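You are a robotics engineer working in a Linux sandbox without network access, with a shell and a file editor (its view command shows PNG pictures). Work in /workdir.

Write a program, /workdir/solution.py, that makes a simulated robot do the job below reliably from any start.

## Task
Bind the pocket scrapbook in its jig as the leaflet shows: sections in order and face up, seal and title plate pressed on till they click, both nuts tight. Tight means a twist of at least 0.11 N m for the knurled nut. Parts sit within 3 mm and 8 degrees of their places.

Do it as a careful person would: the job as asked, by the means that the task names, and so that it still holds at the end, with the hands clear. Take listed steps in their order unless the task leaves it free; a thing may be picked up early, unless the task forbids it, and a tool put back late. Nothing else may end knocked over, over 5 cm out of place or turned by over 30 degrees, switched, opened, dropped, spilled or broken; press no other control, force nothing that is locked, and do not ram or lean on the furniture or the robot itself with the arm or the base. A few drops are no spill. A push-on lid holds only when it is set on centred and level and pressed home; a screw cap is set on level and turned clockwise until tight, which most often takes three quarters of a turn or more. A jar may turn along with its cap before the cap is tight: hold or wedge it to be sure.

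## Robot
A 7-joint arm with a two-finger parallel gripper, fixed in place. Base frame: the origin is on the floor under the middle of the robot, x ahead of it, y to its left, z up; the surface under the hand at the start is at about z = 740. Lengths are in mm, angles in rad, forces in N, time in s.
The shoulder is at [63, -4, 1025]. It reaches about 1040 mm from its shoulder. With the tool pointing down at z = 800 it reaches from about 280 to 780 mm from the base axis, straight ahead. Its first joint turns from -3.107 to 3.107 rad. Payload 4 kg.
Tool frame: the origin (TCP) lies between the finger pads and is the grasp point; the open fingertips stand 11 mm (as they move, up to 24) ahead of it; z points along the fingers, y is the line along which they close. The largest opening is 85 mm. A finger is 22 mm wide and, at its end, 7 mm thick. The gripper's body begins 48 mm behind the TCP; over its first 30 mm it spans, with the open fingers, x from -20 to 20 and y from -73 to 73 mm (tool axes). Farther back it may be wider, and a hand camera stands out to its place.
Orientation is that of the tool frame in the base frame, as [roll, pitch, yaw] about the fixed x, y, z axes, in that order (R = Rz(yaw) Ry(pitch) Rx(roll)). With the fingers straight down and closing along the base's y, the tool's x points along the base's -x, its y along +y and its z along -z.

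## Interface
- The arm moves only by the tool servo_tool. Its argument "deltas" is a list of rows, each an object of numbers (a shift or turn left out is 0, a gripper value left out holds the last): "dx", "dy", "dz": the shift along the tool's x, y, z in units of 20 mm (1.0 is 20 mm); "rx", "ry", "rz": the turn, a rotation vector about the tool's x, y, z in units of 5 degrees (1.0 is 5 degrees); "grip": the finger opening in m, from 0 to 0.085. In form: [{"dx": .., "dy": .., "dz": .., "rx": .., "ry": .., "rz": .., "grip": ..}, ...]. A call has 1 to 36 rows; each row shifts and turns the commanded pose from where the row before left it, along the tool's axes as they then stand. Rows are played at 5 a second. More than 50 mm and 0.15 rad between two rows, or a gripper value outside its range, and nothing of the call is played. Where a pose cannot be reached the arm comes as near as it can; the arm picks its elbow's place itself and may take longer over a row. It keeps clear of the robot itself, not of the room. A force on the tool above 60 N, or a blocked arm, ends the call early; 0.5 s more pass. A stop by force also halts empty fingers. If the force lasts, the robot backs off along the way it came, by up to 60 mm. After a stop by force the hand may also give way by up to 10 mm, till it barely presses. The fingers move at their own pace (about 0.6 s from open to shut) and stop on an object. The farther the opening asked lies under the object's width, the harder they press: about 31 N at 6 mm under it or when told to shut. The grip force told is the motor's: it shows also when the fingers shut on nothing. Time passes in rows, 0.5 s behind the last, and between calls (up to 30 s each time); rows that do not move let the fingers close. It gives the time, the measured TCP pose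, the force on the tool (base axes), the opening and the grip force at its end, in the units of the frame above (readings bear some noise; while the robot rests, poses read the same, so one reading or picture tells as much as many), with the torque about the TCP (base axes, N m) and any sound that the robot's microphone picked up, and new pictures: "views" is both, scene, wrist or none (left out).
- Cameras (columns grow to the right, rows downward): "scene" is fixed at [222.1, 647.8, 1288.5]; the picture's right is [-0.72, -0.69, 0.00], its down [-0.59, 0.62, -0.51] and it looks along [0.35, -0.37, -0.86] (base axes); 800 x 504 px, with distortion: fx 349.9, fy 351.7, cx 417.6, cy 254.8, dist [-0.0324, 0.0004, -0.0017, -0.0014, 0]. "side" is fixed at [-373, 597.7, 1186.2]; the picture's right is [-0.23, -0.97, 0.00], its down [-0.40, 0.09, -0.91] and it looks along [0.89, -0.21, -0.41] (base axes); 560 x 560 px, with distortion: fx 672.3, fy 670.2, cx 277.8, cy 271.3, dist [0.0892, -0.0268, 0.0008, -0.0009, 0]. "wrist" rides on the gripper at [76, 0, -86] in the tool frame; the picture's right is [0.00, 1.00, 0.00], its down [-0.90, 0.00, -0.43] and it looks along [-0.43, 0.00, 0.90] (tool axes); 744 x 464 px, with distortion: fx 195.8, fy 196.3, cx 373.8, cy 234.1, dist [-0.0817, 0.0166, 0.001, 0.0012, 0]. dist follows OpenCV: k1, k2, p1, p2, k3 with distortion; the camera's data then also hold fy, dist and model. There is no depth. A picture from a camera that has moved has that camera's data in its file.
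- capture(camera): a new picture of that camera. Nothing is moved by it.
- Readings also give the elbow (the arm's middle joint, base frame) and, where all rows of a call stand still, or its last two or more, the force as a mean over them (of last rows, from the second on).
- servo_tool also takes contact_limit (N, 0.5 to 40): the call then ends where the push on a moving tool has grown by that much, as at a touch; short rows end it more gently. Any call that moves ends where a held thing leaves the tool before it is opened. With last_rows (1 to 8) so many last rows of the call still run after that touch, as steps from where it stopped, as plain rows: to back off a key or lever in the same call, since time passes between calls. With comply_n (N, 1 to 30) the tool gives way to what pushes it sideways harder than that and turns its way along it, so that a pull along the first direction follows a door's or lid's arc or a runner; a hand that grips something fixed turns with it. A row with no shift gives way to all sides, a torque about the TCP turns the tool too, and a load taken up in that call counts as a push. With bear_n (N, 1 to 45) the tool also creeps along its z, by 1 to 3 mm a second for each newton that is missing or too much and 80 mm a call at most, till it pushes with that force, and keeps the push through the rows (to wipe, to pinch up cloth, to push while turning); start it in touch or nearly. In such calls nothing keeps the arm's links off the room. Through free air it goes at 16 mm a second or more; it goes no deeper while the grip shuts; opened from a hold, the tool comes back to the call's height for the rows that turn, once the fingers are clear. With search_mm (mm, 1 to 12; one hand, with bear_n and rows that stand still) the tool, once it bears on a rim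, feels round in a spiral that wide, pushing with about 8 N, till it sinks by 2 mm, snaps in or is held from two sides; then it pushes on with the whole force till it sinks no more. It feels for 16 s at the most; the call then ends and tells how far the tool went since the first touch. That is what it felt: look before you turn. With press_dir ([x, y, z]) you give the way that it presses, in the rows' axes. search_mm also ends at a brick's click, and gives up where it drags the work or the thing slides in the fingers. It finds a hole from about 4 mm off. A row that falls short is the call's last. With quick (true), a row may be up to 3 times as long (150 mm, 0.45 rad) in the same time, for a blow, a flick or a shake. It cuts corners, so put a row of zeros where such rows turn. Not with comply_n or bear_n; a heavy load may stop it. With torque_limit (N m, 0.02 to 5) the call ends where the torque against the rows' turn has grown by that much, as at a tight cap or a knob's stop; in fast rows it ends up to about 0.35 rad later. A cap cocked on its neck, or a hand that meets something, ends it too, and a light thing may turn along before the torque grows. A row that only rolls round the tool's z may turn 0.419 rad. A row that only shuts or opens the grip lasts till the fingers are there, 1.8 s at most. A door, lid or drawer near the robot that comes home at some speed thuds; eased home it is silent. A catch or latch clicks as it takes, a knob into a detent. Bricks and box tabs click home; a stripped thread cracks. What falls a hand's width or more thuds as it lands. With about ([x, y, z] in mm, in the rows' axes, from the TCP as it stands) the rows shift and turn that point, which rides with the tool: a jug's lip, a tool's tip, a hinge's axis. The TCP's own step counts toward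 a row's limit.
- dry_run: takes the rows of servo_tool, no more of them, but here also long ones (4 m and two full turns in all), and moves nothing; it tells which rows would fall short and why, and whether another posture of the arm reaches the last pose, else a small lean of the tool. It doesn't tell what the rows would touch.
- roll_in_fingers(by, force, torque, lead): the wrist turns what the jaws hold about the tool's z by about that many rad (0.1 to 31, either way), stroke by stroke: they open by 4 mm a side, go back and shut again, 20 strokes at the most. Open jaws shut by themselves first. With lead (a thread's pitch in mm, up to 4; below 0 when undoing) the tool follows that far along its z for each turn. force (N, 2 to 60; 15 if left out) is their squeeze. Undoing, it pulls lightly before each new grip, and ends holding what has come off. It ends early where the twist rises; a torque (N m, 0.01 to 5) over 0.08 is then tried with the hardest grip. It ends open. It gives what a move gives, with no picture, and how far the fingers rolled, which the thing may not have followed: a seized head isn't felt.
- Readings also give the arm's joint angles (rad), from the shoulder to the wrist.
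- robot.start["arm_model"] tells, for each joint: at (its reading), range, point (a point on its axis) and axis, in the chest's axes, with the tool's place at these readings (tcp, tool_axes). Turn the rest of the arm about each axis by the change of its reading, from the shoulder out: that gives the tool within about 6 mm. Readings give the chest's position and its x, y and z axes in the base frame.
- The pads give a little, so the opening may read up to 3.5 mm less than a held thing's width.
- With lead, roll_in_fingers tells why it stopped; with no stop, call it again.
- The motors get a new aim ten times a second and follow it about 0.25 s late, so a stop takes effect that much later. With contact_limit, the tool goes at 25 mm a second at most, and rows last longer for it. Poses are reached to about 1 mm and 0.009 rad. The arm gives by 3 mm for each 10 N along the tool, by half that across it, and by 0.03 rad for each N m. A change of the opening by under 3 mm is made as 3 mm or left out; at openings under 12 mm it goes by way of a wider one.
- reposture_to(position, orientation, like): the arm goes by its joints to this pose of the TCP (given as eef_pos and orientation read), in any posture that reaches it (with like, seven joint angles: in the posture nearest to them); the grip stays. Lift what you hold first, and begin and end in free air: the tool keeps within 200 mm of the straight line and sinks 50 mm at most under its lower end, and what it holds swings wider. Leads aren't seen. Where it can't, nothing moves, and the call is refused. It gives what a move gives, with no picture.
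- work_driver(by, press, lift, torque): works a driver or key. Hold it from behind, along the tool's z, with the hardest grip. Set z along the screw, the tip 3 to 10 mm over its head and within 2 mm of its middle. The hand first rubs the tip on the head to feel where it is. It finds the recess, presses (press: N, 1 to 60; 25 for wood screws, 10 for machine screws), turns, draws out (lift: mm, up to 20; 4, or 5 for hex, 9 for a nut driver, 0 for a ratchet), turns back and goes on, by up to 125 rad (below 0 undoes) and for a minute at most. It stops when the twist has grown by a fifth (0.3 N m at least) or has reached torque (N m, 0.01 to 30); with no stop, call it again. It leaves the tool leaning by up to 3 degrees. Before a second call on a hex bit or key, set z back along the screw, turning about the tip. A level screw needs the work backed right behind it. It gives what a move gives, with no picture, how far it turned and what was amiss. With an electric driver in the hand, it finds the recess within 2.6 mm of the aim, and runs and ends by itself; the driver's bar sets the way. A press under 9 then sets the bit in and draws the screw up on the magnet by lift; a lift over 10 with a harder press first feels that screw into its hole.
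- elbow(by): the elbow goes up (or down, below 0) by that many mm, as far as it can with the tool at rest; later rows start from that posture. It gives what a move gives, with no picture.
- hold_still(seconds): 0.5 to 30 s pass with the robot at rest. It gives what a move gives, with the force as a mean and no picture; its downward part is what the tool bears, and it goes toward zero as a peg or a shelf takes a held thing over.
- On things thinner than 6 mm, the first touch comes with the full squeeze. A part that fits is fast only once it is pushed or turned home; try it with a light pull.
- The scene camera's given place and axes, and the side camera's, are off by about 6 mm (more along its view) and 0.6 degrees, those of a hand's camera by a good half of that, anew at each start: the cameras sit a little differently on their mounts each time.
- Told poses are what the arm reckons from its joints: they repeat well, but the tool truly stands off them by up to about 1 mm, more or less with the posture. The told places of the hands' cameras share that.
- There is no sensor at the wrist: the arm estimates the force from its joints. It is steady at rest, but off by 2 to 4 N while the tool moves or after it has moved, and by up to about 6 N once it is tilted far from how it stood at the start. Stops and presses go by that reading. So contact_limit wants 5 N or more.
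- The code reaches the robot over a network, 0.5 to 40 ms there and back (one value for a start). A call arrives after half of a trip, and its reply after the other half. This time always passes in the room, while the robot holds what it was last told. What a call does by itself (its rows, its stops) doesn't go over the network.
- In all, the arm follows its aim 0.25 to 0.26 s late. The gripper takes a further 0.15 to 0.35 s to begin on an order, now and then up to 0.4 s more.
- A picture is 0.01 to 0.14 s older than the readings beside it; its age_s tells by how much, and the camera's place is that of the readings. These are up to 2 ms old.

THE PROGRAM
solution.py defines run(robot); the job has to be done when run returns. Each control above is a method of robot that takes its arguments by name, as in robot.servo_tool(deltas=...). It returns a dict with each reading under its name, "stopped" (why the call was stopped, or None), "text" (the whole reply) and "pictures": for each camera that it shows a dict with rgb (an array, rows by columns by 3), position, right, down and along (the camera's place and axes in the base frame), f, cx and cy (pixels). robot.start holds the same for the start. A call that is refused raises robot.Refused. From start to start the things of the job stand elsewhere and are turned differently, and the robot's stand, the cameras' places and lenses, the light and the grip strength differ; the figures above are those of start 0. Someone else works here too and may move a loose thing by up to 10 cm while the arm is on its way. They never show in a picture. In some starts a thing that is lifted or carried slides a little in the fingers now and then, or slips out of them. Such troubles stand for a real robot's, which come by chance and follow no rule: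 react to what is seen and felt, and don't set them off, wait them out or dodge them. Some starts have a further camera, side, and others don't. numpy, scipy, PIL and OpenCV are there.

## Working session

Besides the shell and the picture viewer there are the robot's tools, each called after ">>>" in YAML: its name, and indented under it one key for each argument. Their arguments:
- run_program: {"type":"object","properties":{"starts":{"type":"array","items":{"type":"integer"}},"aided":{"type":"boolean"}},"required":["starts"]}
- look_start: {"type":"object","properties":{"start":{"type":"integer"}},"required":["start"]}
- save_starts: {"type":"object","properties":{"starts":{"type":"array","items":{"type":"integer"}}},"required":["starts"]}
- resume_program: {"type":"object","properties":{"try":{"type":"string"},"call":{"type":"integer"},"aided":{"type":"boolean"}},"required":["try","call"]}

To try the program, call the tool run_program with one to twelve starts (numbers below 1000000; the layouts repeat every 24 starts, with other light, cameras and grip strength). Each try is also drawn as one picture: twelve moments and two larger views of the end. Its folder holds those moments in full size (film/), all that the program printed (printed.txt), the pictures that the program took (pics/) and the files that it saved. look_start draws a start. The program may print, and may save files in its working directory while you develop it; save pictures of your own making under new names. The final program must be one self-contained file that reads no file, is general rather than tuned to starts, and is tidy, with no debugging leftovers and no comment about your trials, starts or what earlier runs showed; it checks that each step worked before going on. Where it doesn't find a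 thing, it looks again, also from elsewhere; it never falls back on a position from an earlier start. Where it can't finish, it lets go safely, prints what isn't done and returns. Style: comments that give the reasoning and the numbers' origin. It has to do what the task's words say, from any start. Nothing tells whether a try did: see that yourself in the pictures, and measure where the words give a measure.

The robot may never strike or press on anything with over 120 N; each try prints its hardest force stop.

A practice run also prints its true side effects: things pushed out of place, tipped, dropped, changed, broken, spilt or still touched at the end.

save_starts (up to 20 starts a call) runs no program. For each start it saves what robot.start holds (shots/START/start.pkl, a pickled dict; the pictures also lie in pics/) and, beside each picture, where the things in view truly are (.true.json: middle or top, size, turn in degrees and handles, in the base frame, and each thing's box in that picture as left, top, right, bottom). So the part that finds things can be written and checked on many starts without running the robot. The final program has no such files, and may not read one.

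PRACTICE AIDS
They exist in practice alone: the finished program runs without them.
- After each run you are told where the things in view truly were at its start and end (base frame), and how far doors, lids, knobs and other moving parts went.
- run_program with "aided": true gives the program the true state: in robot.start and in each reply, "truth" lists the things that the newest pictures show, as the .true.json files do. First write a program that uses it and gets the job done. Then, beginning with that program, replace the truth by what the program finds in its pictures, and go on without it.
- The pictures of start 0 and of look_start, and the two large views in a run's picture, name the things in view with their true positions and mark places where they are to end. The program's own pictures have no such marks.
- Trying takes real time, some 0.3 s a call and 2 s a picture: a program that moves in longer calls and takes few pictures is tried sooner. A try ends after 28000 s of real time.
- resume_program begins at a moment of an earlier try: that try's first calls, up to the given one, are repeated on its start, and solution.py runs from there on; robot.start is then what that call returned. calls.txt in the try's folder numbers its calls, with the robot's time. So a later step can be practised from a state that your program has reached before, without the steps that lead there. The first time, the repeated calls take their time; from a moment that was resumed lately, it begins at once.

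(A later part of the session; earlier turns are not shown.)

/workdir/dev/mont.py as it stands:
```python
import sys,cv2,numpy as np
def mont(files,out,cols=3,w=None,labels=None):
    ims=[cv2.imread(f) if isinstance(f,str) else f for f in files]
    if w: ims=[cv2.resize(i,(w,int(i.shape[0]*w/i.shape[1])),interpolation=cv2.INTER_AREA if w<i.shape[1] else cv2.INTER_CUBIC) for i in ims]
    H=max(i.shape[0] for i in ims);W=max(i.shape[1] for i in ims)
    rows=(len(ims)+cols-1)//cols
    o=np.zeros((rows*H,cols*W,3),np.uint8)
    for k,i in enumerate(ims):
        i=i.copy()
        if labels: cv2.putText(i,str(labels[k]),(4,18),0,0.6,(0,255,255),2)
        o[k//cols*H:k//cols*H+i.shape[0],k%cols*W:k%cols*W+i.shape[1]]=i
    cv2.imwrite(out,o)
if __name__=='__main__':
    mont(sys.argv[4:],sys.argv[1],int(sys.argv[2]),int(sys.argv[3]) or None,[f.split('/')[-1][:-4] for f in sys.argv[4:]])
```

View /workdir/view/a.png

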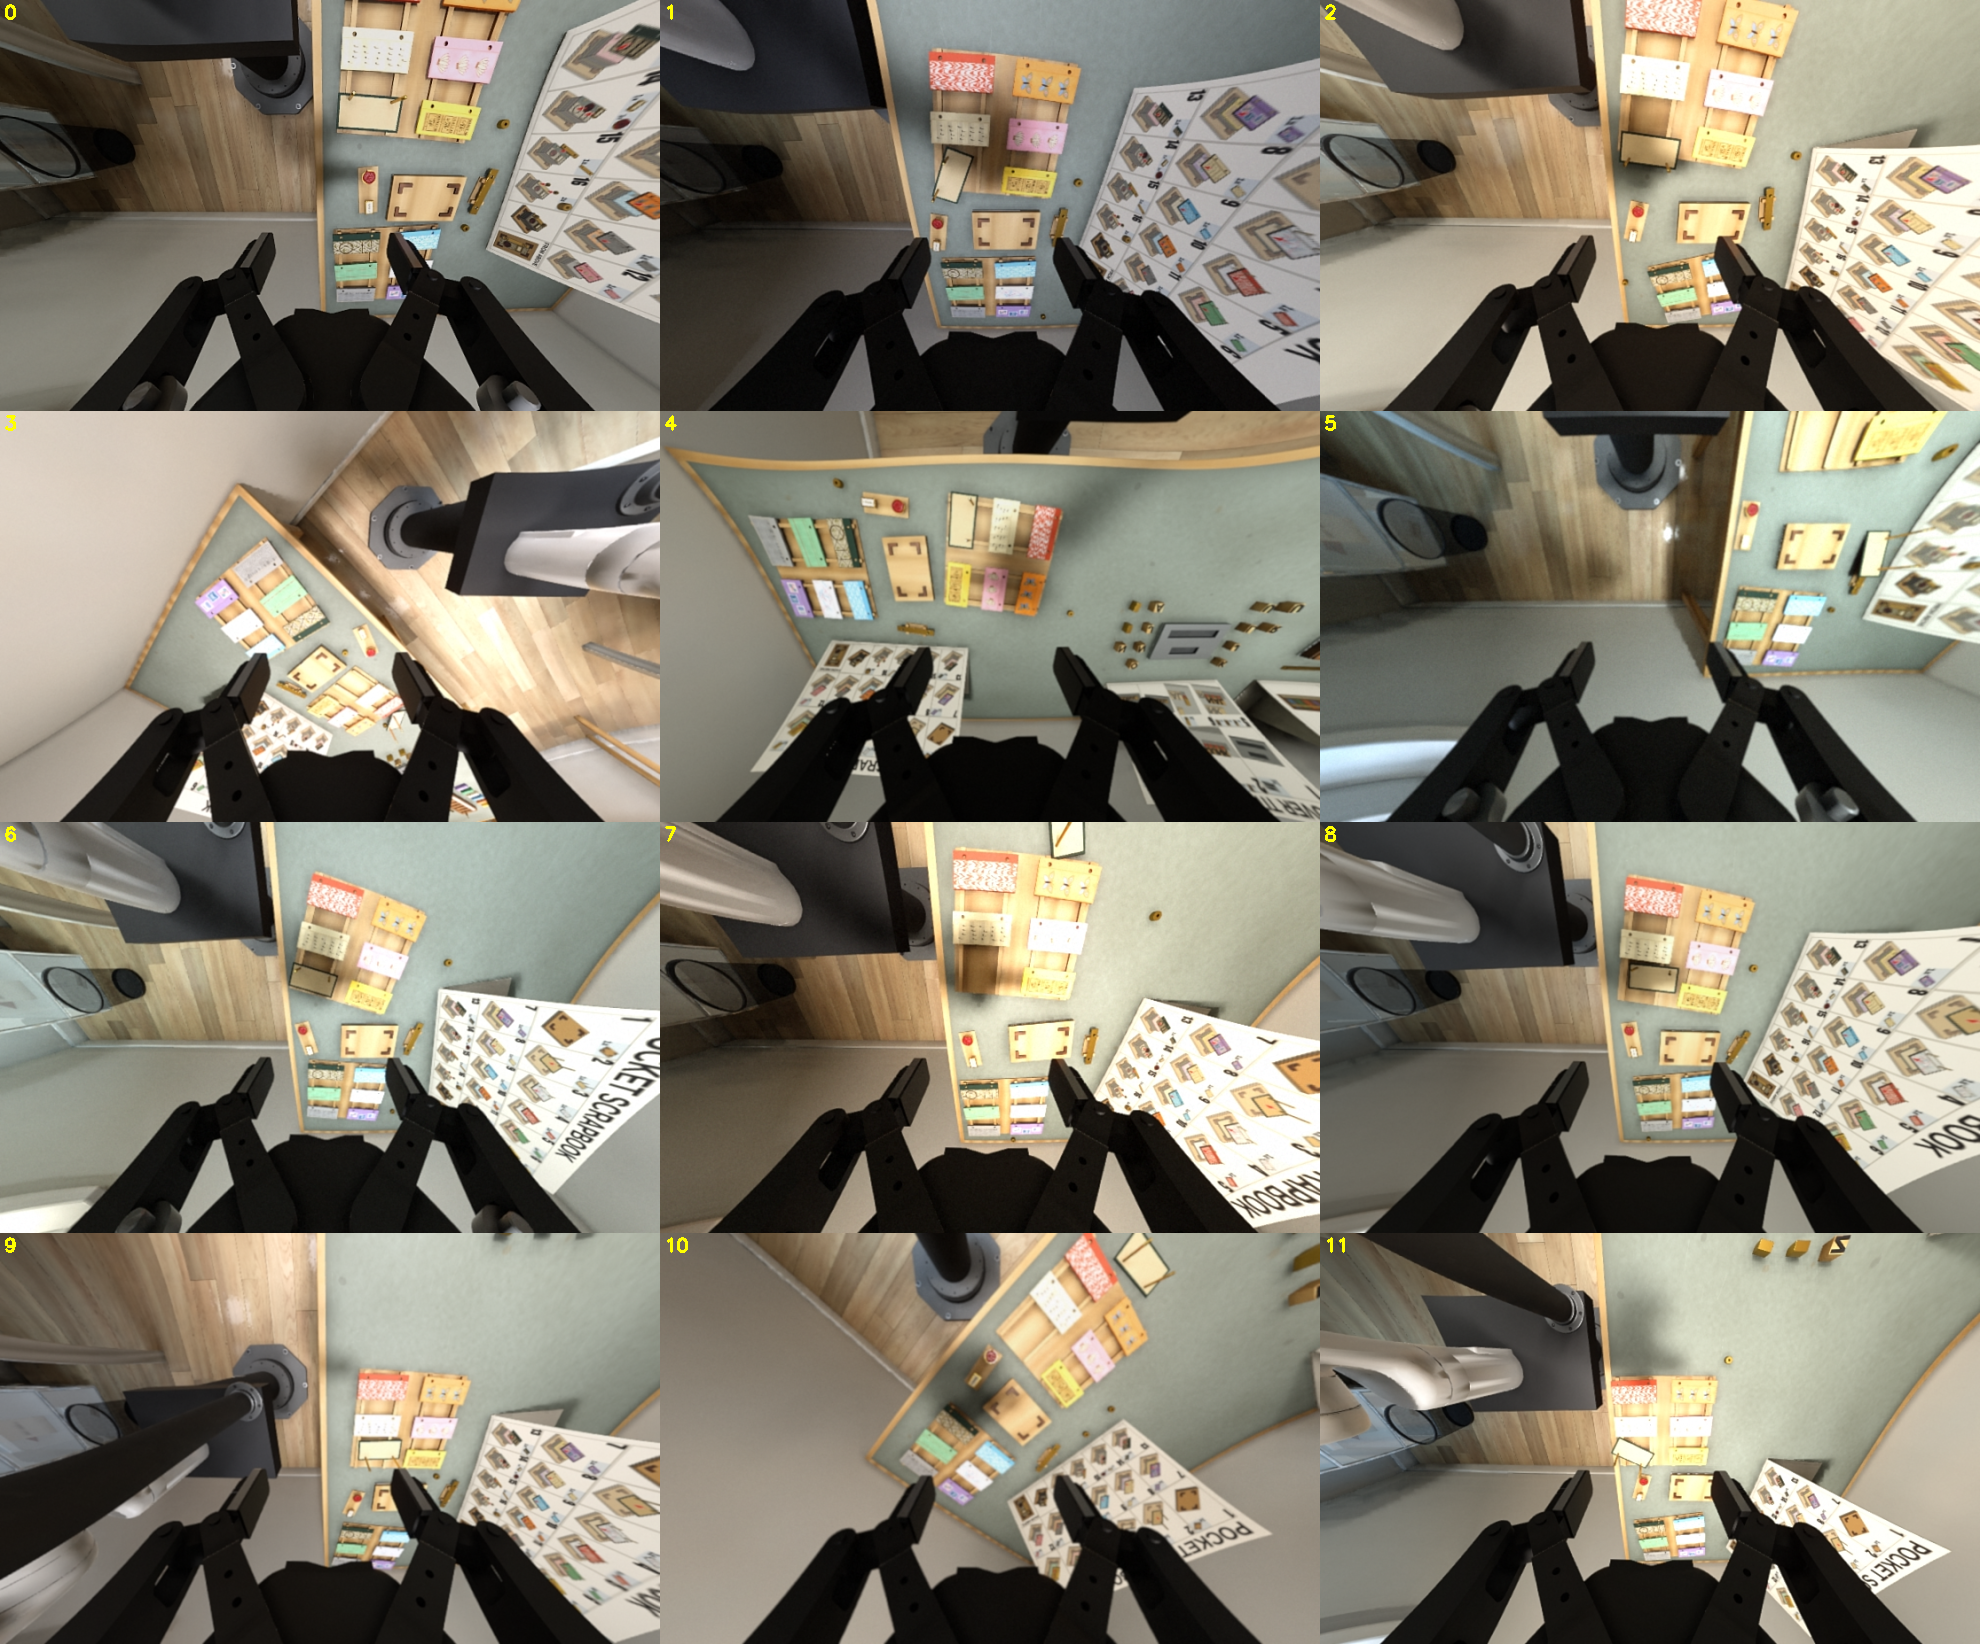

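View /workdir/view/b.png

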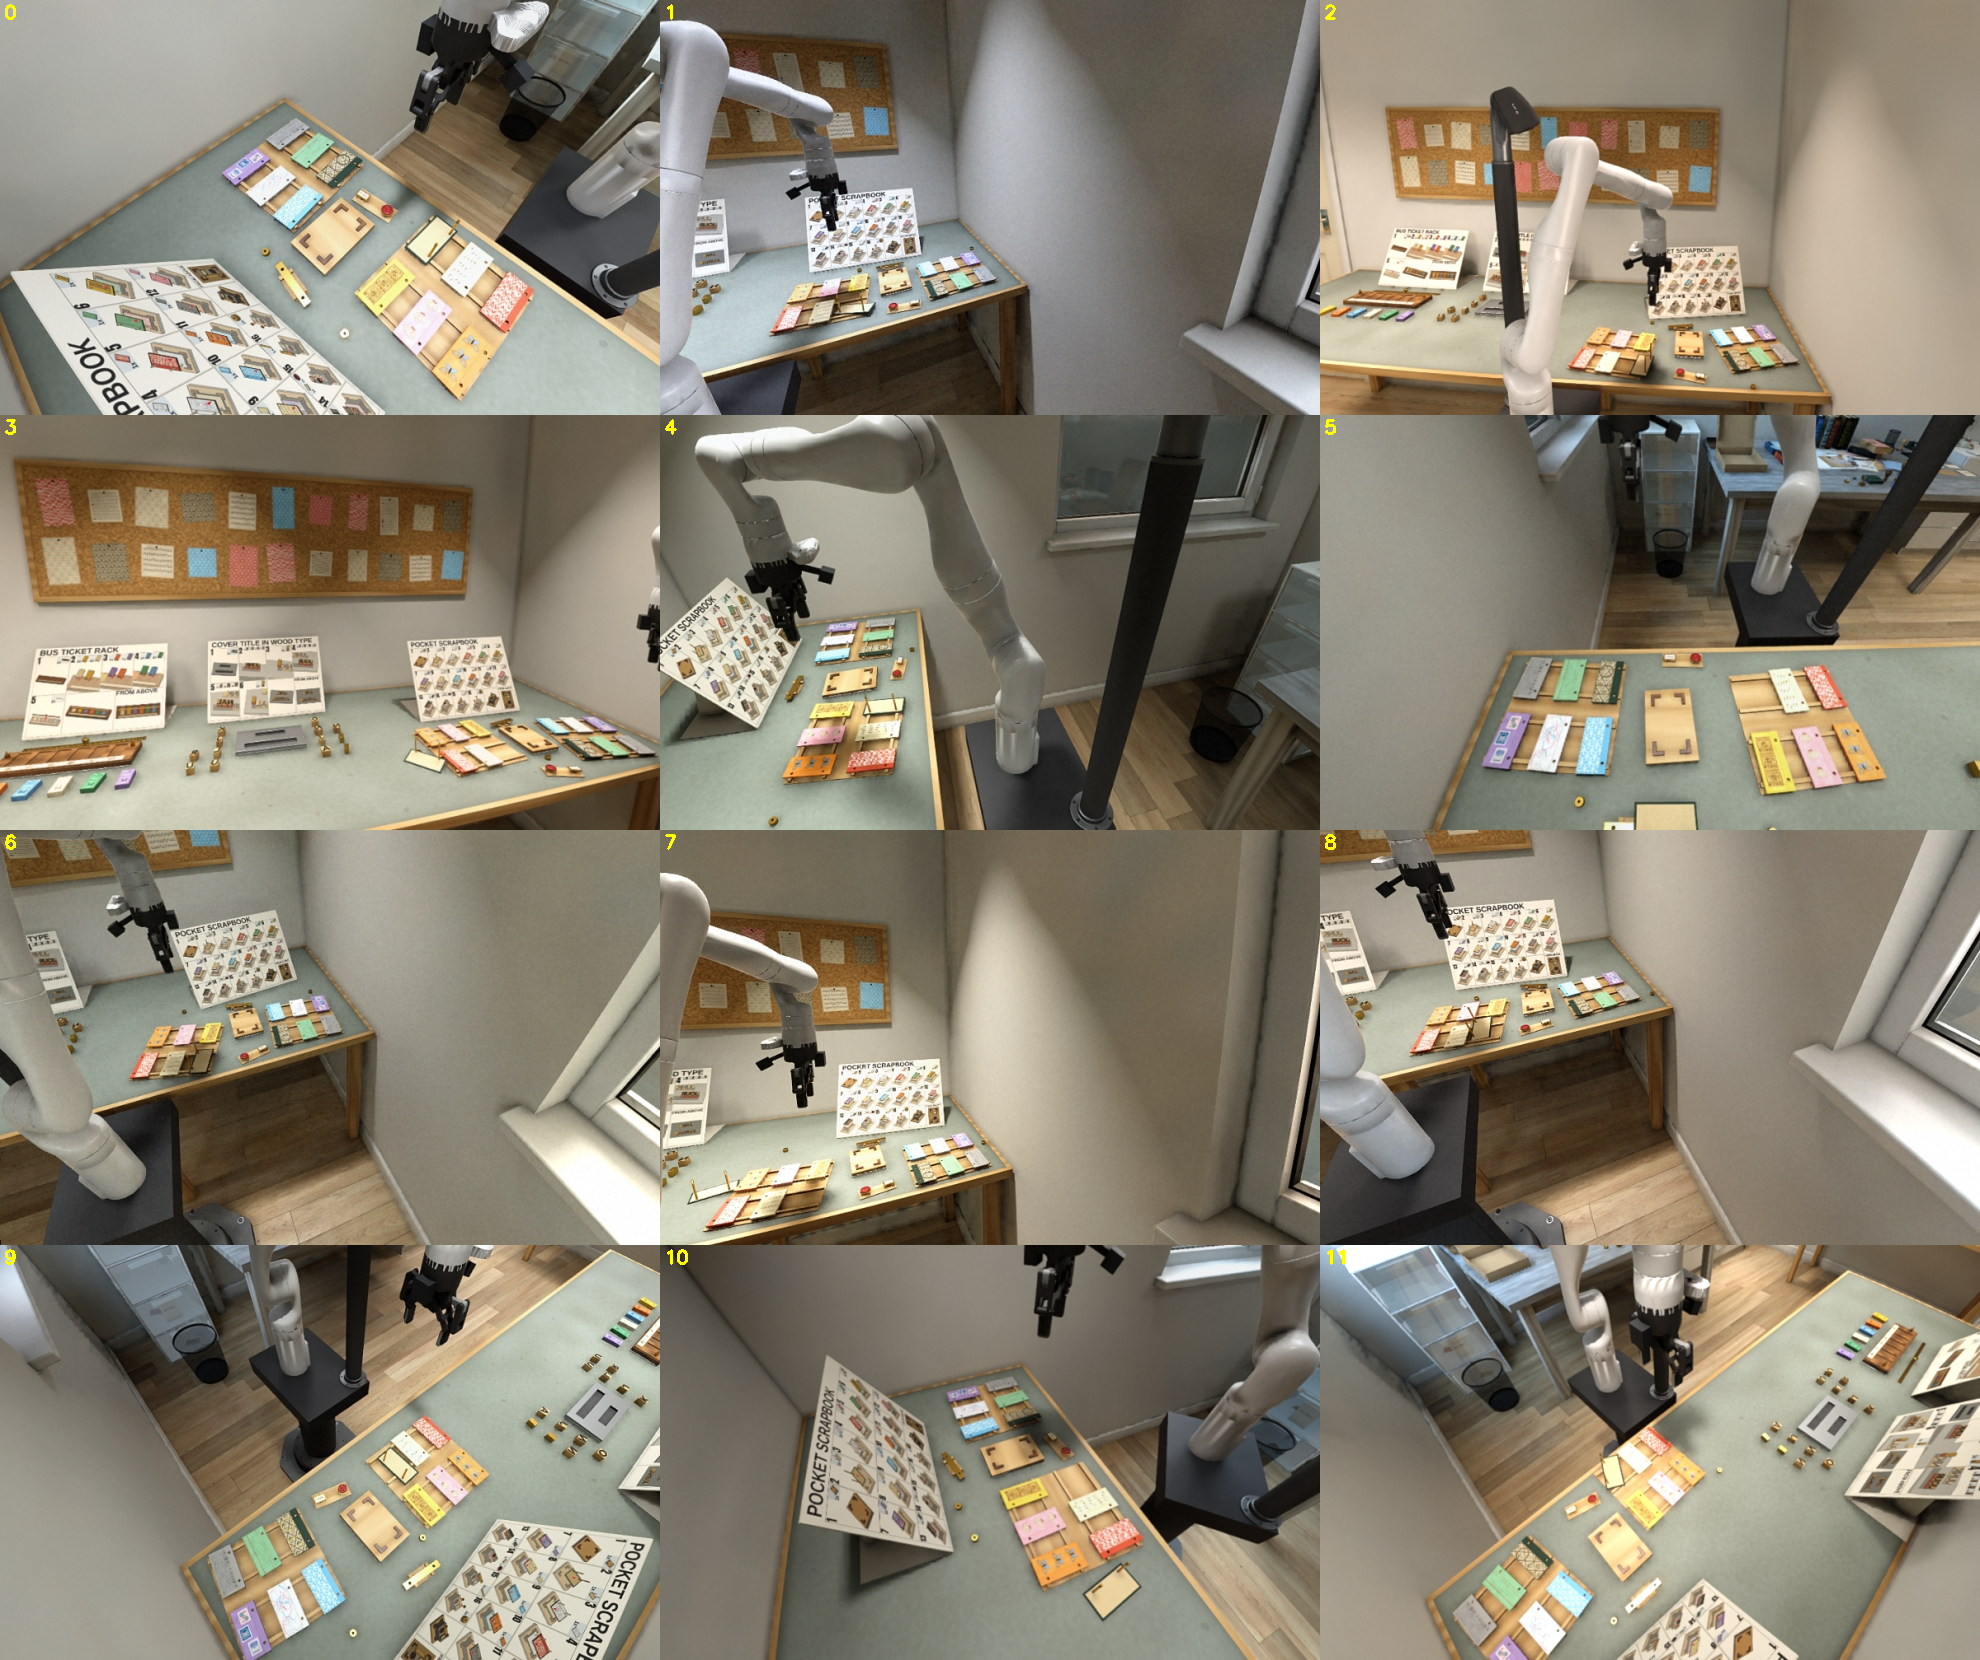

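View /workdir/view/c.png

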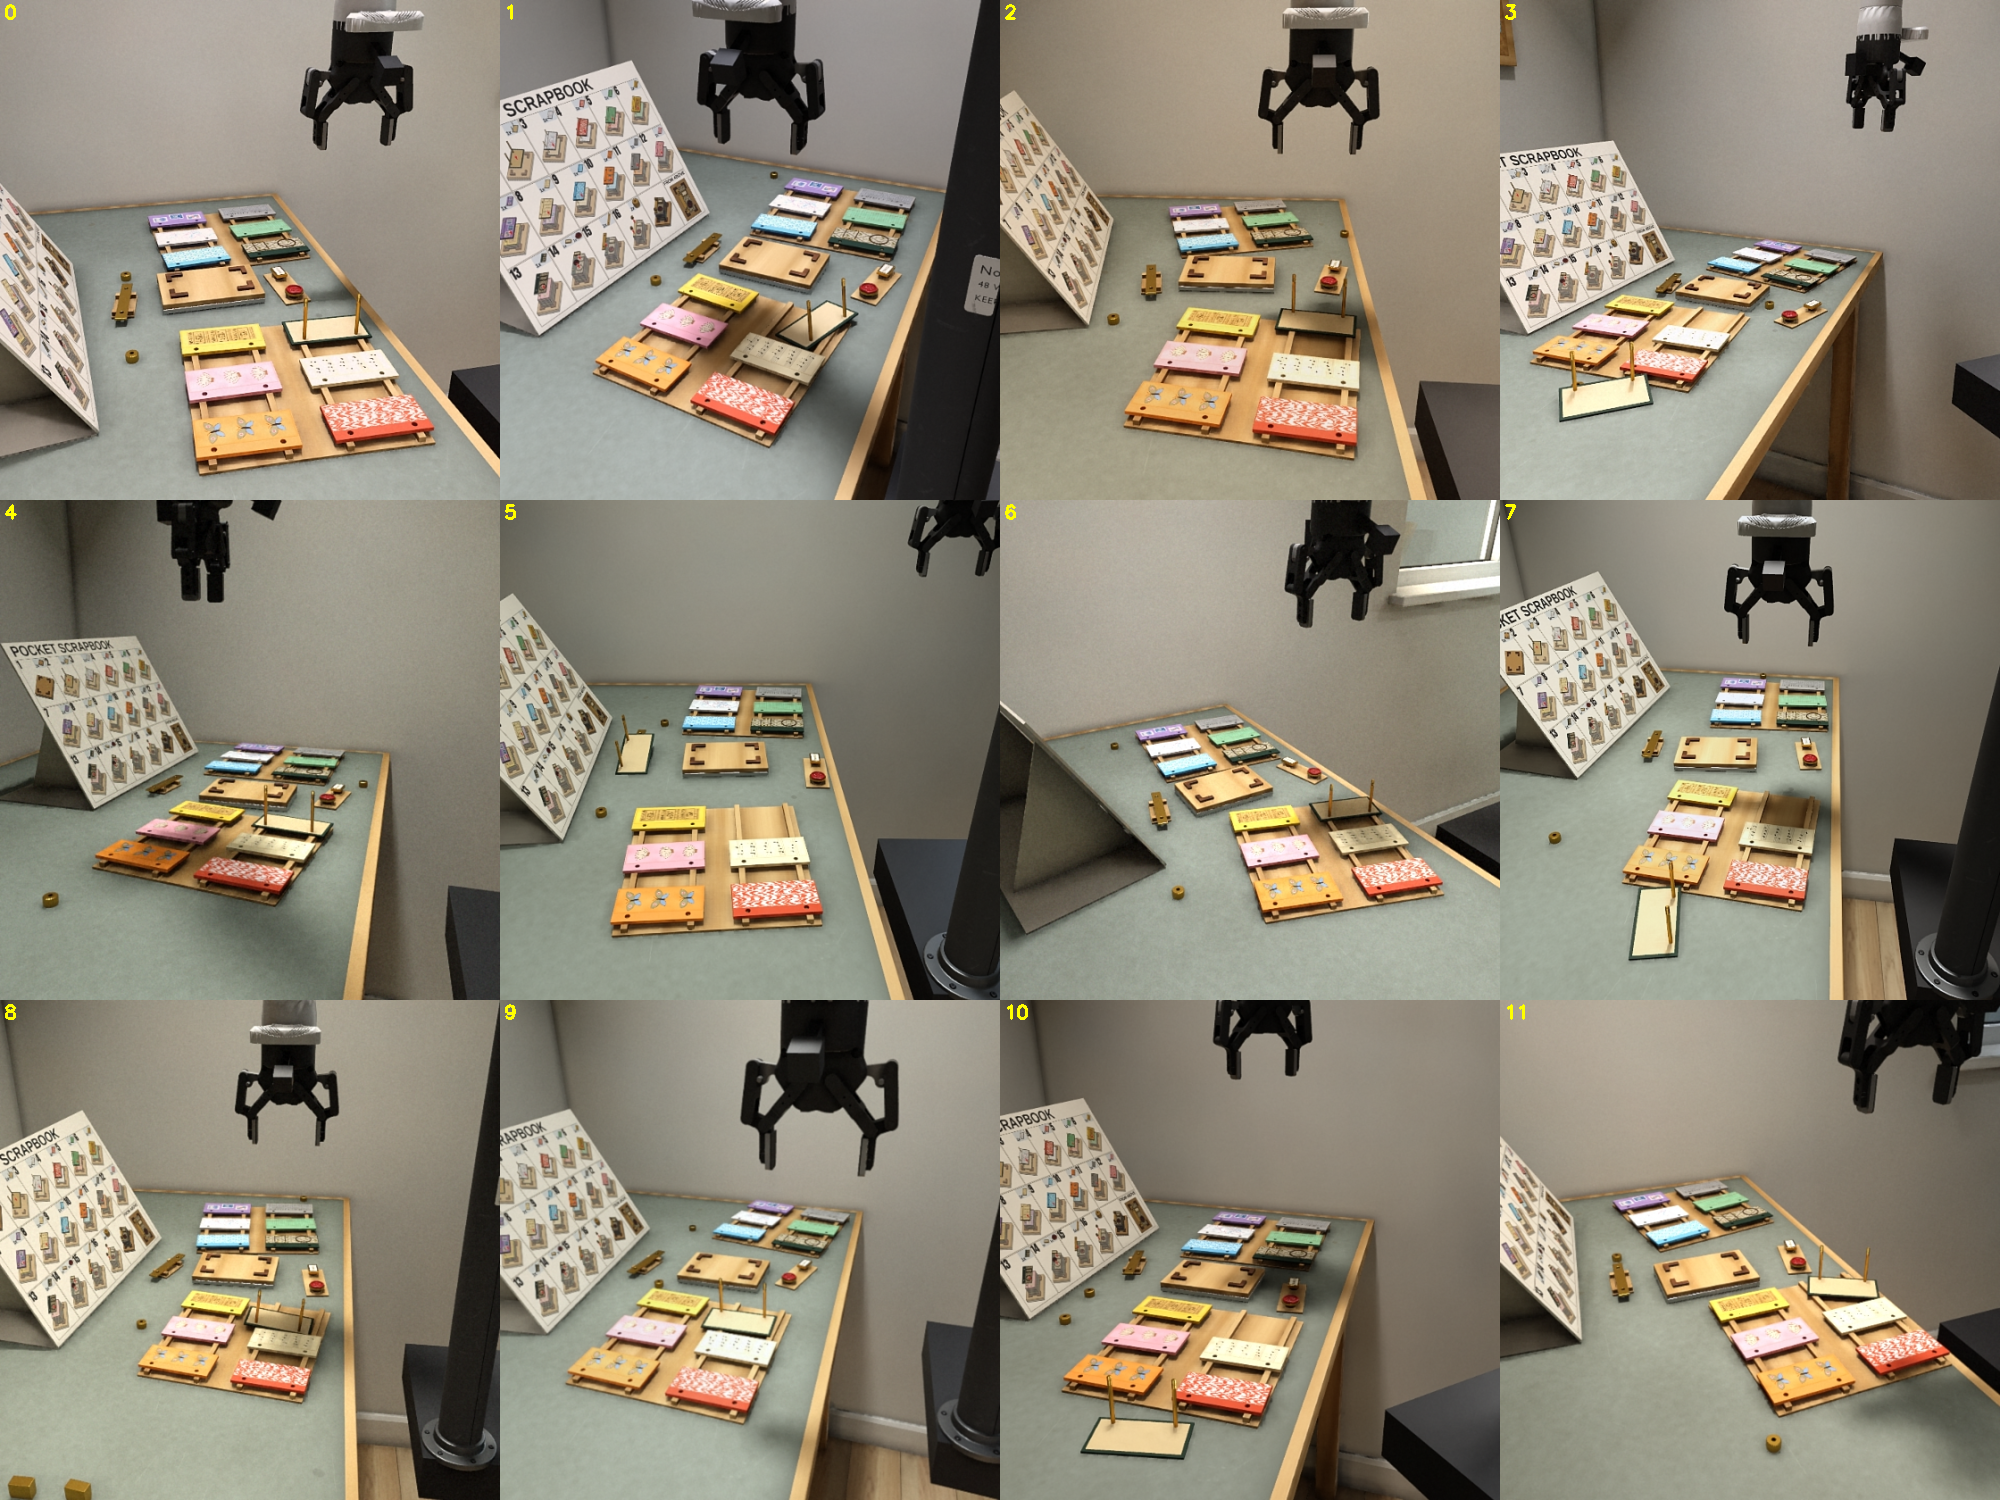

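```bash
cd /workdir; cat > dev/cam.py <<'E'
import json,numpy as np,cv2
class Cam:
    def __init__(s,d):
        s.p=np.array(d['position'],float)
        R=np.array([d['right'],d['down'],d['along']],float).T
        u,_,v=np.linalg.svd(R); s.R=u@v
        s.K=np.array([[d['f'],0,d['cx']],[0,d['fy'],d['cy']],[0,0,1.]]); s.D=np.array(d['dist'],float)
    def proj(s,P):
        P=np.asarray(P,float); q=(P-s.p)@s.R
        x=q[...,0]/q[...,2];y=q[...,1]/q[...,2];r=x*x+y*y
        k1,k2,p1,p2,k3=s.D; f=1+r*(k1+r*(k2+r*k3))
        return np.stack([s.K[0,0]*(x*f+2*p1*x*y+p2*(r+2*x*x))+s.K[0,2],s.K[1,1]*(y*f+p1*(r+2*y*y)+2*p2*x*y)+s.K[1,2]],-1)
    def ray(s,uv):
        n=cv2.undistortPointsIter(np.array(uv,float).reshape(-1,1,2),s.K,s.D,None,None,(3,100,1e-9)).reshape(-1,2)
        return np.c_[n,np.ones(len(n))]@s.R.T
    def at(s,uv,z):
        r=s.ray(uv); return s.p+r*((z-s.p[2])/r[:,2:3])
def load(f):
    f=f[:-4] if f.endswith('.png') else f
    c=Cam(json.load(open(f+'.json'))); c.im=cv2.imread(f+'.png'); return c
def ortho(c,o,ex,ey,w,h,res):
    xs=(np.arange(int(w/res))+.5)*res-w/2; ys=h/2-(np.arange(int(h/res))+.5)*res
    P=np.array(o,float)+xs[None,:,None]*np.array(ex,float)+ys[:,None,None]*np.array(ey,float)
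    uv=c.proj(P).astype(np.float32)
    uv[((P-c.p)@c.R)[...,2]<1]=-1
    return cv2.remap(c.im,uv[...,0],uv[...,1],cv2.INTER_CUBIC)
def tri(cs,uvs):
    A=np.zeros((3,3));b=np.zeros(3)
    for c,uv in zip(cs,uvs):
        r=c.ray([uv])[0];r/=np.linalg.norm(r);M=np.eye(3)-np.outer(r,r);A+=M;b+=M@c.p
    return np.linalg.solve(A,b)
E
python3 -c "
import sys;sys.path.insert(0,'dev')
from cam import *
s=load('shots/0/pics/000_scene');w=load('shots/0/pics/000_wrist');d=load('shots/0/pics/000_side')
print(s.at([(262,314),(470,504)],740), d.at([(110,485)],740))
print(tri([s,w],[(262,314),(549,280)]))
print(s.at([(14,329)],950),s.at([(14,329)],980),s.at([(14,329)],1000))
print(s.at([(322,305),(418,405)],748))
"
```

```text
[[556.43382814 673.16522575 740.        ]
 [138.65548821 635.98553852 740.        ]] [[149.0816747 636.5822559 740.       ]]
[563.05221379 672.83714302 736.20645979]
[[602.36629607 856.68757879 950.        ]] [[568.6647041  838.17464714 980.        ]] [[ 546.19697612  825.8326927  1000.        ]]
[[492.69125238 594.15237584 748.        ]
 [270.78444357 595.73737058 748.        ]]
```

```bash
cd /workdir; cat > dev/xlib.py <<'E'
import numpy as np, math, time, sys, os, json
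from scipy.spatial.transform import Rotation as Rot
def down(yaw):
    # tool x along yaw (deg), z down
    a=math.radians(yaw); x=np.array([math.cos(a),math.sin(a),0]); z=np.array([0,0,-1.]); return np.c_[x,np.cross(z,x),z]
class A:
    def __init__(s,robot):
        s.r=robot; s.last=robot.start; s.sync()
    def sync(s):
        s.p=np.array(s.last['eef_pos'],float); s.R=Rot.from_euler('xyz',s.last['orientation']).as_matrix()
    def rows(s,p,R,step=40,rstep=0.14):
        p=np.array(p,float); rv=Rot.from_matrix(s.R.T@R).as_rotvec()
        n=max(1,int(np.ceil(max(np.linalg.norm(p-s.p)/step,np.linalg.norm(rv)/rstep))))
        out=[];Rc=s.R.copy()
        for i in range(n):
            d=Rc.T@(p-s.p)/n/20; r=np.degrees(rv/n)/5
            out.append(dict(dx=d[0],dy=d[1],dz=d[2],rx=r[0],ry=r[1],rz=r[2])); Rc=Rc@Rot.from_rotvec(rv/n).as_matrix()
        return out
    def go(s,p,R=None,grip=None,step=40,views=None,still=0,**k):
        s.sync()
        if R is None:R=s.R
        rows=s.rows(p,R,step)+[{'dx':0} for _ in range(still)]
        if grip is not None: rows[0]['grip']=grip/1000
        while rows:
            kk=dict(k)
            if views and len(rows)<=36: kk['views']=views
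            s.last=s.r.servo_tool(deltas=[{a:float(b) for a,b in r.items()} for r in rows[:36]],**kk); rows=rows[36:]
        L=s.last; s.sync()
        print('go',np.round(p,1),'->',L['eef_pos'],'rerr',np.round(np.degrees(Rot.from_matrix(R.T@s.R).as_rotvec()),2),'F',L['force'],'op',L['opening'],L['grip_force'],'stop',L['stopped'],'t',L['time_s'])
        return L
E
cat dev/xlib.py > solution.py; cat >> solution.py <<'E'
def run(robot):
    a=A(robot)
    print(os.getcwd(), sys.version, os.listdir('.'))
    r=a.go([350,470,960],down(-90+180-180),grip=0,views='wrist'); print(r['text']); print(r.keys())
    # leaflet frame
    ex=np.array([math.cos(.087),math.sin(.087),0]); up=np.array([-ex[1]*.53,ex[0]*.53,.85]); n=np.cross(ex,up)
    o=np.array([335,654,740.])
    def pose(u,v,d,tilt):
        z=np.array([-ex[1]*math.sin(tilt),ex[0]*math.sin(tilt),-math.cos(tilt)]); x=np.cross(-ex,z); 
        if x[2]<0:x=-x
        R=np.c_[x,np.cross(z,x),z]
        return o+u*ex+v*up+d*n,R
    p,R=pose(0,150,150,0.0)
    a.go([350,500,960],down(5+90-360+180),views='wrist')
    a.go([350,500,960],down(180),views='wrist')
    a.go([350,500,960],down(95),views='wrist')
    for v,d in ((150,110),(50,50),(130,45),(210,45)):
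        for u in ((0,) if d>100 else (-150,0,150) if v!=130 else (150,0,-150)):
            p,R=pose(u,v,d,math.radians(62))
            if v==50: p,R=pose(u,v+20,d,math.radians(50))
            r=a.go(p,R,views='wrist')
            print(r['joint angles'])
E
```

```text
(no output)
```

>>> run_program:
  starts: [0]
  aided: true

```text
start 0: the program ran to its end; ended at 26 s after 14 calls; force stops 0; side effects: none; picture: runs/004_start0/film.png
truly, at the start (base frame, mm): binding jig middle [425.0, 470.0, 751.0], turned 0.0 degrees; back cover middle [269.0, 339.0, 783.0], turned -3.0 degrees; road map section middle [617.0, 479.0, 753.0], turned 1.0 degrees; marbled section middle [93.0, 348.0, 753.0], turned -2.0 degrees; ledger section middle [625.0, 340.0, 753.0], turned 5.0 degrees; bus ticket section middle [276.0, 479.0, 753.0], turned -4.0 degrees; postage section middle [705.0, 484.0, 753.0], turned 1.0 degrees; music section middle [181.0, 344.0, 753.0], turned -2.0 degrees; blue patterned section middle [529.0, 474.0, 753.0], turned 5.0 degrees; moth section middle [100.0, 488.0, 753.0], turned -4.0 degrees; dictionary section middle [713.0, 345.0, 753.0], turned 1.0 degrees; shell section middle [188.0, 484.0, 753.0], turned -2.0 degrees; front cover middle [537.0, 335.0, 753.0], turned 3.0 degrees; brass spine strip middle [409.0, 598.0, 752.0], turned 82.0 degrees; bee seal medallion middle [380.0, 349.0, 754.0], turned 5.0 degrees; title plate middle [443.0, 355.0, 753.0], turned 5.0 degrees
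truly, at the end (base frame, mm): binding jig middle [425.0, 470.0, 751.0], turned 0.0 degrees; back cover middle [269.0, 339.0, 783.0], turned -3.0 degrees; road map section middle [617.0, 479.0, 753.0], turned 1.0 degrees; marbled section middle [93.0, 348.0, 753.0], turned -2.0 degrees; ledger section middle [625.0, 340.0, 753.0], turned 5.0 degrees; bus ticket section middle [276.0, 479.0, 753.0], turned -4.0 degrees; postage section middle [705.0, 484.0, 753.0], turned 1.0 degrees; music section middle [181.0, 344.0, 753.0], turned -2.0 degrees; blue patterned section middle [529.0, 474.0, 753.0], turned 5.0 degrees; moth section middle [100.0, 488.0, 753.0], turned -4.0 degrees; dictionary section middle [713.0, 345.0, 753.0], turned 1.0 degrees; shell section middle [188.0, 484.0, 753.0], turned -2.0 degrees; front cover middle [537.0, 335.0, 753.0], turned 3.0 degrees; brass spine strip middle [409.0, 598.0, 752.0], turned 82.0 degrees; bee seal medallion middle [380.0, 349.0, 754.0], turned 5.0 degrees; title plate middle [443.0, 355.0, 753.0], turned 5.0 degrees
997, 1.618, 3.061]
elbow: [380.0, 157.1, 1248.0]
joints allow a turn about the tool's z of: [6.283, 0.0]
chest position: [-0.2, 0.2, 1024.8]
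chest axes: [[1.0, 0.0, 0.0], [0.0, 1.0, 0.0], [0.0, 0.0, 1.0]]
dict_keys(['stopped', 'text', 'time_s', 'eef_pos', 'orientation', 'force', 'ft_torque', 'opening', 'grip_force', 'joint angles', 'elbow', "joints allow a turn about the tool's z of", 'chest position', 'chest axes', 'truth', 'pictures'])
go [350 500 960] -> [350.0, 500.7, 960.4] rerr [0.21 0.   0.2 ] F [0.2, -0.3, 1.0] op 0.0 25.1 stop None t 4.4
go [350 500 960] -> [349.3, 499.5, 960.3] rerr [ 0.21 -0.12 -0.38] F [-0.4, 0.6, -0.2] op 0.0 24.7 stop None t 7.3
go [350 500 960] -> [350.4, 501.1, 960.6] rerr [0.09 0.29 0.  ] F [-1.0, -0.9, 0.4] op 0.0 24.9 stop None t 10.1
go [336.2 640.1 925.8] -> [336.5, 638.8, 925.3] rerr [-0.   -0.29 -0.39] F [0.1, 0.2, 0.5] op 0.0 25.5 stop None t 12.7
[0.223, 1.269, -1.316, 1.73, 2.035, 0.286, -0.81]
go [186.  635.6 826. ] -> [185.5, 636.5, 826.7] rerr [-0.12  0.19  0.18] F [-0.6, 1.4, 0.2] op 0.0 24.6 stop None t 14.2
[0.499, 1.426, -1.374, 1.909, 2.304, 0.789, -1.157]
go [335.5 648.6 826. ] -> [336.1, 648.8, 825.2] rerr [-0.09  0.13  0.25] F [0.4, 0.4, -0.7] op 0.0 24.5 stop None t 15.9
[0.354, 1.318, -1.185, 1.613, 1.787, 0.36, -0.586]
go [484.9 661.7 826. ] -> [483.9, 662.7, 826.2] rerr [ 0.59  0.13 -0.08] F [-0.7, 0.7, -0.5] op 0.0 25.1 stop None t 17.5
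[0.305, 1.545, -1.473, 1.129, 1.201, 0.658, 0.393]
go [481.8 697.6 874.4] -> [481.1, 697.4, 873.8] rerr [-0.48 -0.29 -0.01] F [-0.7, 0.3, 0.0] op 0.0 25.1 stop None t 18.6
[0.3, 1.581, -1.534, 1.152, 1.196, 0.492, 0.428]
go [332.3 684.5 874.4] -> [335.1, 683.0, 874.8] rerr [ 0.07  0.11 -0.09] F [1.1, 1.0, -0.9] op 0.0 24.9 stop None t 20.1
[0.532, 1.065, -0.707, 1.618, 0.97, -0.272, -0.058]
go [182.9 671.5 874.4] -> [181.5, 672.6, 873.5] rerr [ 0.1  -0.01 -0.19] F [0.2, 0.7, -1.2] op 0.0 25.2 stop None t 21.6
[0.941, 0.881, -0.412, 1.925, 0.391, -0.613, 0.175]
go [179.2 713.7 942.4] -> [178.7, 714.0, 942.5] rerr [ 0.15 -0.06 -0.25] F [1.0, 0.9, -0.8] op 0.0 25.0 stop None t 22.8
[0.944, 0.789, -0.483, 1.772, 0.393, -0.37, 0.103]
go [328.7 726.8 942.4] -> [328.4, 726.5, 941.3] rerr [ 0.01 -0.29  0.32] F [0.3, 1.2, -1.0] op 0.0 25.2 stop None t 24.1
[0.527, 1.066, -0.929, 1.471, 0.798, 0.0, 0.117]
go [478.1 739.8 942.4] -> [477.5, 739.4, 943.7] rerr [-0.31  0.34  0.18] F [0.4, -0.3, -0.4] op 0.0 25.0 stop None t 26.3
[0.414, 1.408, -1.395, 0.991, 0.827, 0.496, 0.583]
```

```bash
cd /workdir; ls runs/004_start0 runs/004_start0/*/ | head -70 | tr '\n' ' '; head -c 1500 runs/004_start0/printed.txt; cat runs/004_start0/calls.txt | cut -c1-200 | head -5
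```

```text
runs/004_start0: calls.txt film film.png pics printed.txt solution.py  runs/004_start0/film/: 00_0s.png 01_0s.png 02_7s.png 03_7s.png 04_13s.png 05_13s.png 06_19s.png 07_19s.png 08_24s.png 09_24s.png 10_26s.png 11_26s.png  runs/004_start0/pics/: 000_scene.json 000_scene.png 000_side.json 000_side.png 000_wrist.json 000_wrist.png 001_wrist.json 001_wrist.png 002_wrist.json 002_wrist.png 003_wrist.json 003_wrist.png 005_wrist.json 005_wrist.png 006_wrist.json 006_wrist.png 008_wrist.json 008_wrist.png 009_wrist.json 009_wrist.png 010_wrist.json 010_wrist.png 011_wrist.json 011_wrist.png 013_wrist.json 013_wrist.png 014_wrist.json 014_wrist.png 015_wrist.json 015_wrist.png 016_wrist.json 016_wrist.png 018_wrist.json 018_wrist.png /workdir/runs/004_start0 3.13.15 (main, Aug  5 2026, 12:25:43) [GCC 15.3.0] ['.link', 'solution.py', 'printed.txt', 'pics']
go [350 470 960] -> [350.4, 469.5, 959.6] rerr [-0.32 -0.    0.18] F [-0.1, 0.2, -0.1] op 0.0 25.5 stop None t 3.2
time_s: 3.2
eef_pos: [350.4, 469.5, 959.6]
orientation: [3.136, 0.0, -1.574]
force: [-0.1, 0.2, -0.1]
ft_torque: [-0.01, -0.05, -0.01]
opening: 0.0
grip_force: 25.5
joint angles: [0.485, 1.026, -1.395, 1.197, 0.997, 1.618, 3.061]
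elbow: [380.0, 157.1, 1248.0]
joints allow a turn about the tool's z of: [6.283, 0.0]
chest position: [-0.2, 0.2, 1024.8]
chest axes: [[1.0, 0.0, 0.0], [0.0, 1.0, 0.0], [0.0, 0.0, 1.0]]
dict_keys(['stopped', 'text', 'time_s', 'eef_pos', 'orientation', 'force', 'ft_torque', 'opening', 'grip_force', 'joint angles', 'elbow', "joints allow a turn about the tool's z of", 'chest position', 'chest axes', 'truth', 'pictures'])
go [350 500 960] -> [350.0, 500.7, 960.4] rerr [0.21 0.   0.2 ] F [0.2, -0.3, 1.0] op 0.0 25.1 stop None t 4.4
go [350 500 960] -> [349.3, 499.5, 960.3] rerr [ 0.21 -0.12 -0.38] F [-0.4, 0.6, -0.2] op 0.0 24.7 stop None t 7.3
go [350 500 960] -> [350.4, 501.1, 960.6] rerr [0.09 0.29 0.  ] F [-1.0, -0.9, 0.4] op 0.0 24.9 stop None t 10.1
go [336.2 640.1 925.8] -> [336.5, 638.8, 925.3] rerr [-0.   -0.29 -0.39] F [0.1, 0.2, 0.5] op 0.0 25.5 stop None t 12.7
[0.223, 1.269, -1.316, 1.73, 2.035, 0.286, -0.81]
go [186.  635.6 826. ] -> [185.5, 636.5, 826.7] rerr [-0.12  0.19  0.18] F [-0.6, 1.4, 0.2] op 0.0 1 3.2 s servo_tool
2 4.4 s servo_tool
3 7.3 s servo_tool
4 10.1 s servo_tool
5 12.7 s servo_tool
```

```bash
cd /workdir; P=runs/004_start0/pics; python3 dev/mont.py view/a.png 2 0 $P/005_wrist.png $P/006_wrist.png $P/008_wrist.png $P/010_wrist.png
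```

```text
(no output)
```

View /workdir/view/a.png

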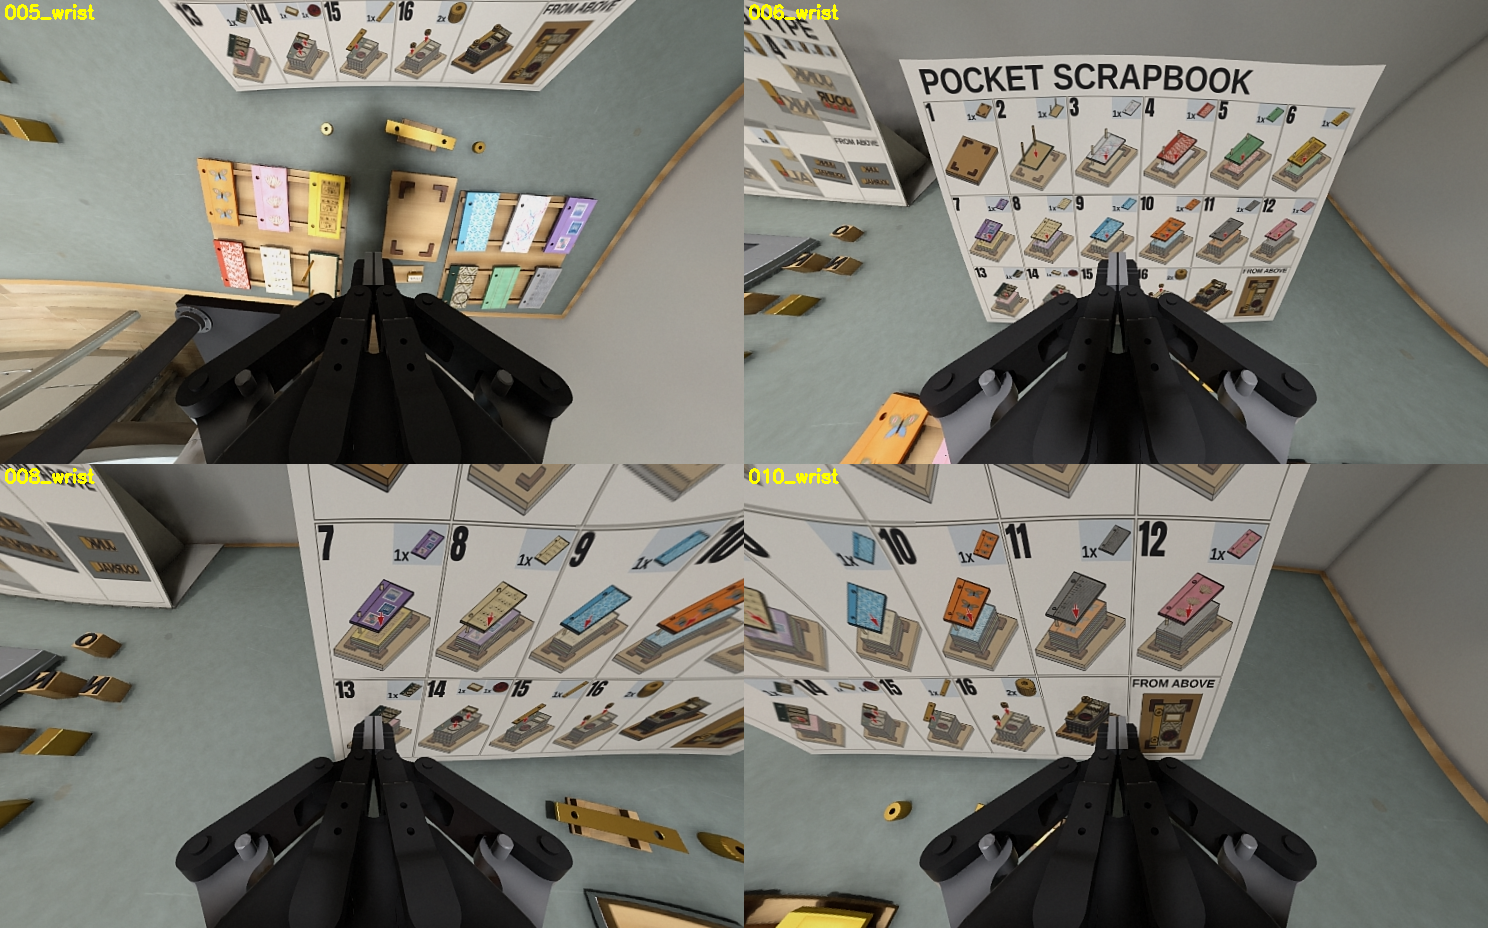

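```bash
cd /workdir; python3 -c "
import sys;sys.path.insert(0,'dev')
from cam import *
from mont import mont
import json,glob
for s in range(24):
    f=max(glob.glob(f'shots/{s}/pics/*.true.json'),key=lambda f:len(json.load(open(f))['things']))
    print(s,''.join(t['name'][:3]+' ' for t in json.load(open(f))['things']))
P='runs/004_start0/pics/'
a=load(P+'006_wrist');b=load(P+'005_wrist')
bl=a.at([(988-744,321),(1276-744,321)],740);print(bl, b.at([(237,91),(540,91)],740))
ex=bl[1]-bl[0];W=np.linalg.norm(ex);ex/=W
ey=np.array([-ex[1],ex[0],0]);r=a.ray([(901-744,60)])[0]
t=-((a.p-bl[0])@ex)/(r@ex);tl=a.p+t*r;print(tl,W,np.linalg.norm(tl-bl[0]));up=(tl-bl[0])/np.linalg.norm(tl-bl[0]);print(up)
o=bl.mean(0)
im=[ortho(load(P+n+'_wrist'),o+ex*u+up*55,ex,up,155,100,0.25) for n,u in (('008',-150),('009',0),('010',150))]
im+=[ortho(load(P+n+'_wrist'),o+ex*u+up*235,ex,up,155,100,0.25) for n,u in (('015',-150),('016',0),('018',150))]
im+=[ortho(b,o+ex*u+up*55,ex,up,155,100,0.25) for u in (-150,0,150)]
mont(im,'view/a.png',3)
"
```

```text
0 bin bac roa mar led bus pos mus blu mot dic she fro bra bee tit 
1 bin bac roa mar led bus pos mus blu mot dic she fro bra bee tit 
2 bin bac roa mar led bus pos mus blu mot dic she fro bra bee tit 
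3 bin bac roa mar led bus pos mus blu mot dic she fro bra bee tit 
4 bin bac roa mar led bus pos mus blu mot dic she fro bra bee tit 
5 bin bac roa mar led bus pos mus blu mot dic she fro bra bee tit 
6 bin bac roa mar led bus pos mus blu mot dic she fro bra bee tit 
7 bin bac roa mar led bus pos mus blu mot dic she fro bra bee tit 
8 bin bac roa mar led bus pos mus blu mot dic she fro bra bee tit 
9 bin bac roa mar led bus pos mus blu mot dic she fro bra bee tit 
10 bin bac roa mar led bus pos mus blu mot dic she fro bra bee tit 
11 bin bac roa mar led bus pos mus blu mot dic she fro bra bee tit 
12 bin bac roa mar led bus pos mus blu mot dic she fro bra bee tit 
13 bin bac roa mar led bus pos mus blu mot dic she fro bra bee tit 
14 bin bac roa mar led bus pos mus blu mot dic she fro bra bee tit 
15 bin bac roa mar led bus pos mus blu mot dic she fro bra bee tit 
16 bin bac roa mar led bus pos mus blu mot dic she fro bra bee tit 
17 bin bac roa mar led bus pos mus blu mot dic she fro bra bee tit 
18 bin bac roa mar led bus pos mus blu mot dic she fro bra bee tit 
19 bin bac roa mar led bus pos mus blu mot dic she fro bra bee tit 
20 bin bac roa mar led bus pos mus blu mot dic she fro bra bee tit 
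21 bin bac roa mar led bus pos mus blu mot dic she fro bra bee tit 
22 bin bac roa mar led bus pos mus blu mot dic she fro bra bee tit 
23 bin bac roa mar led bus pos mus blu mot dic she fro bra bee tit 
[[148.5478511  642.08834892 740.        ]
 [568.90217741 679.14531511 740.        ]] [[151.37566309 633.10066539 740.        ]
 [564.74555361 669.91636324 740.        ]]
[135.273666   792.66357702 999.22246676] 421.98457126803174 300.0756414365848
[-0.04423613  0.50179091  0.86385708]
```

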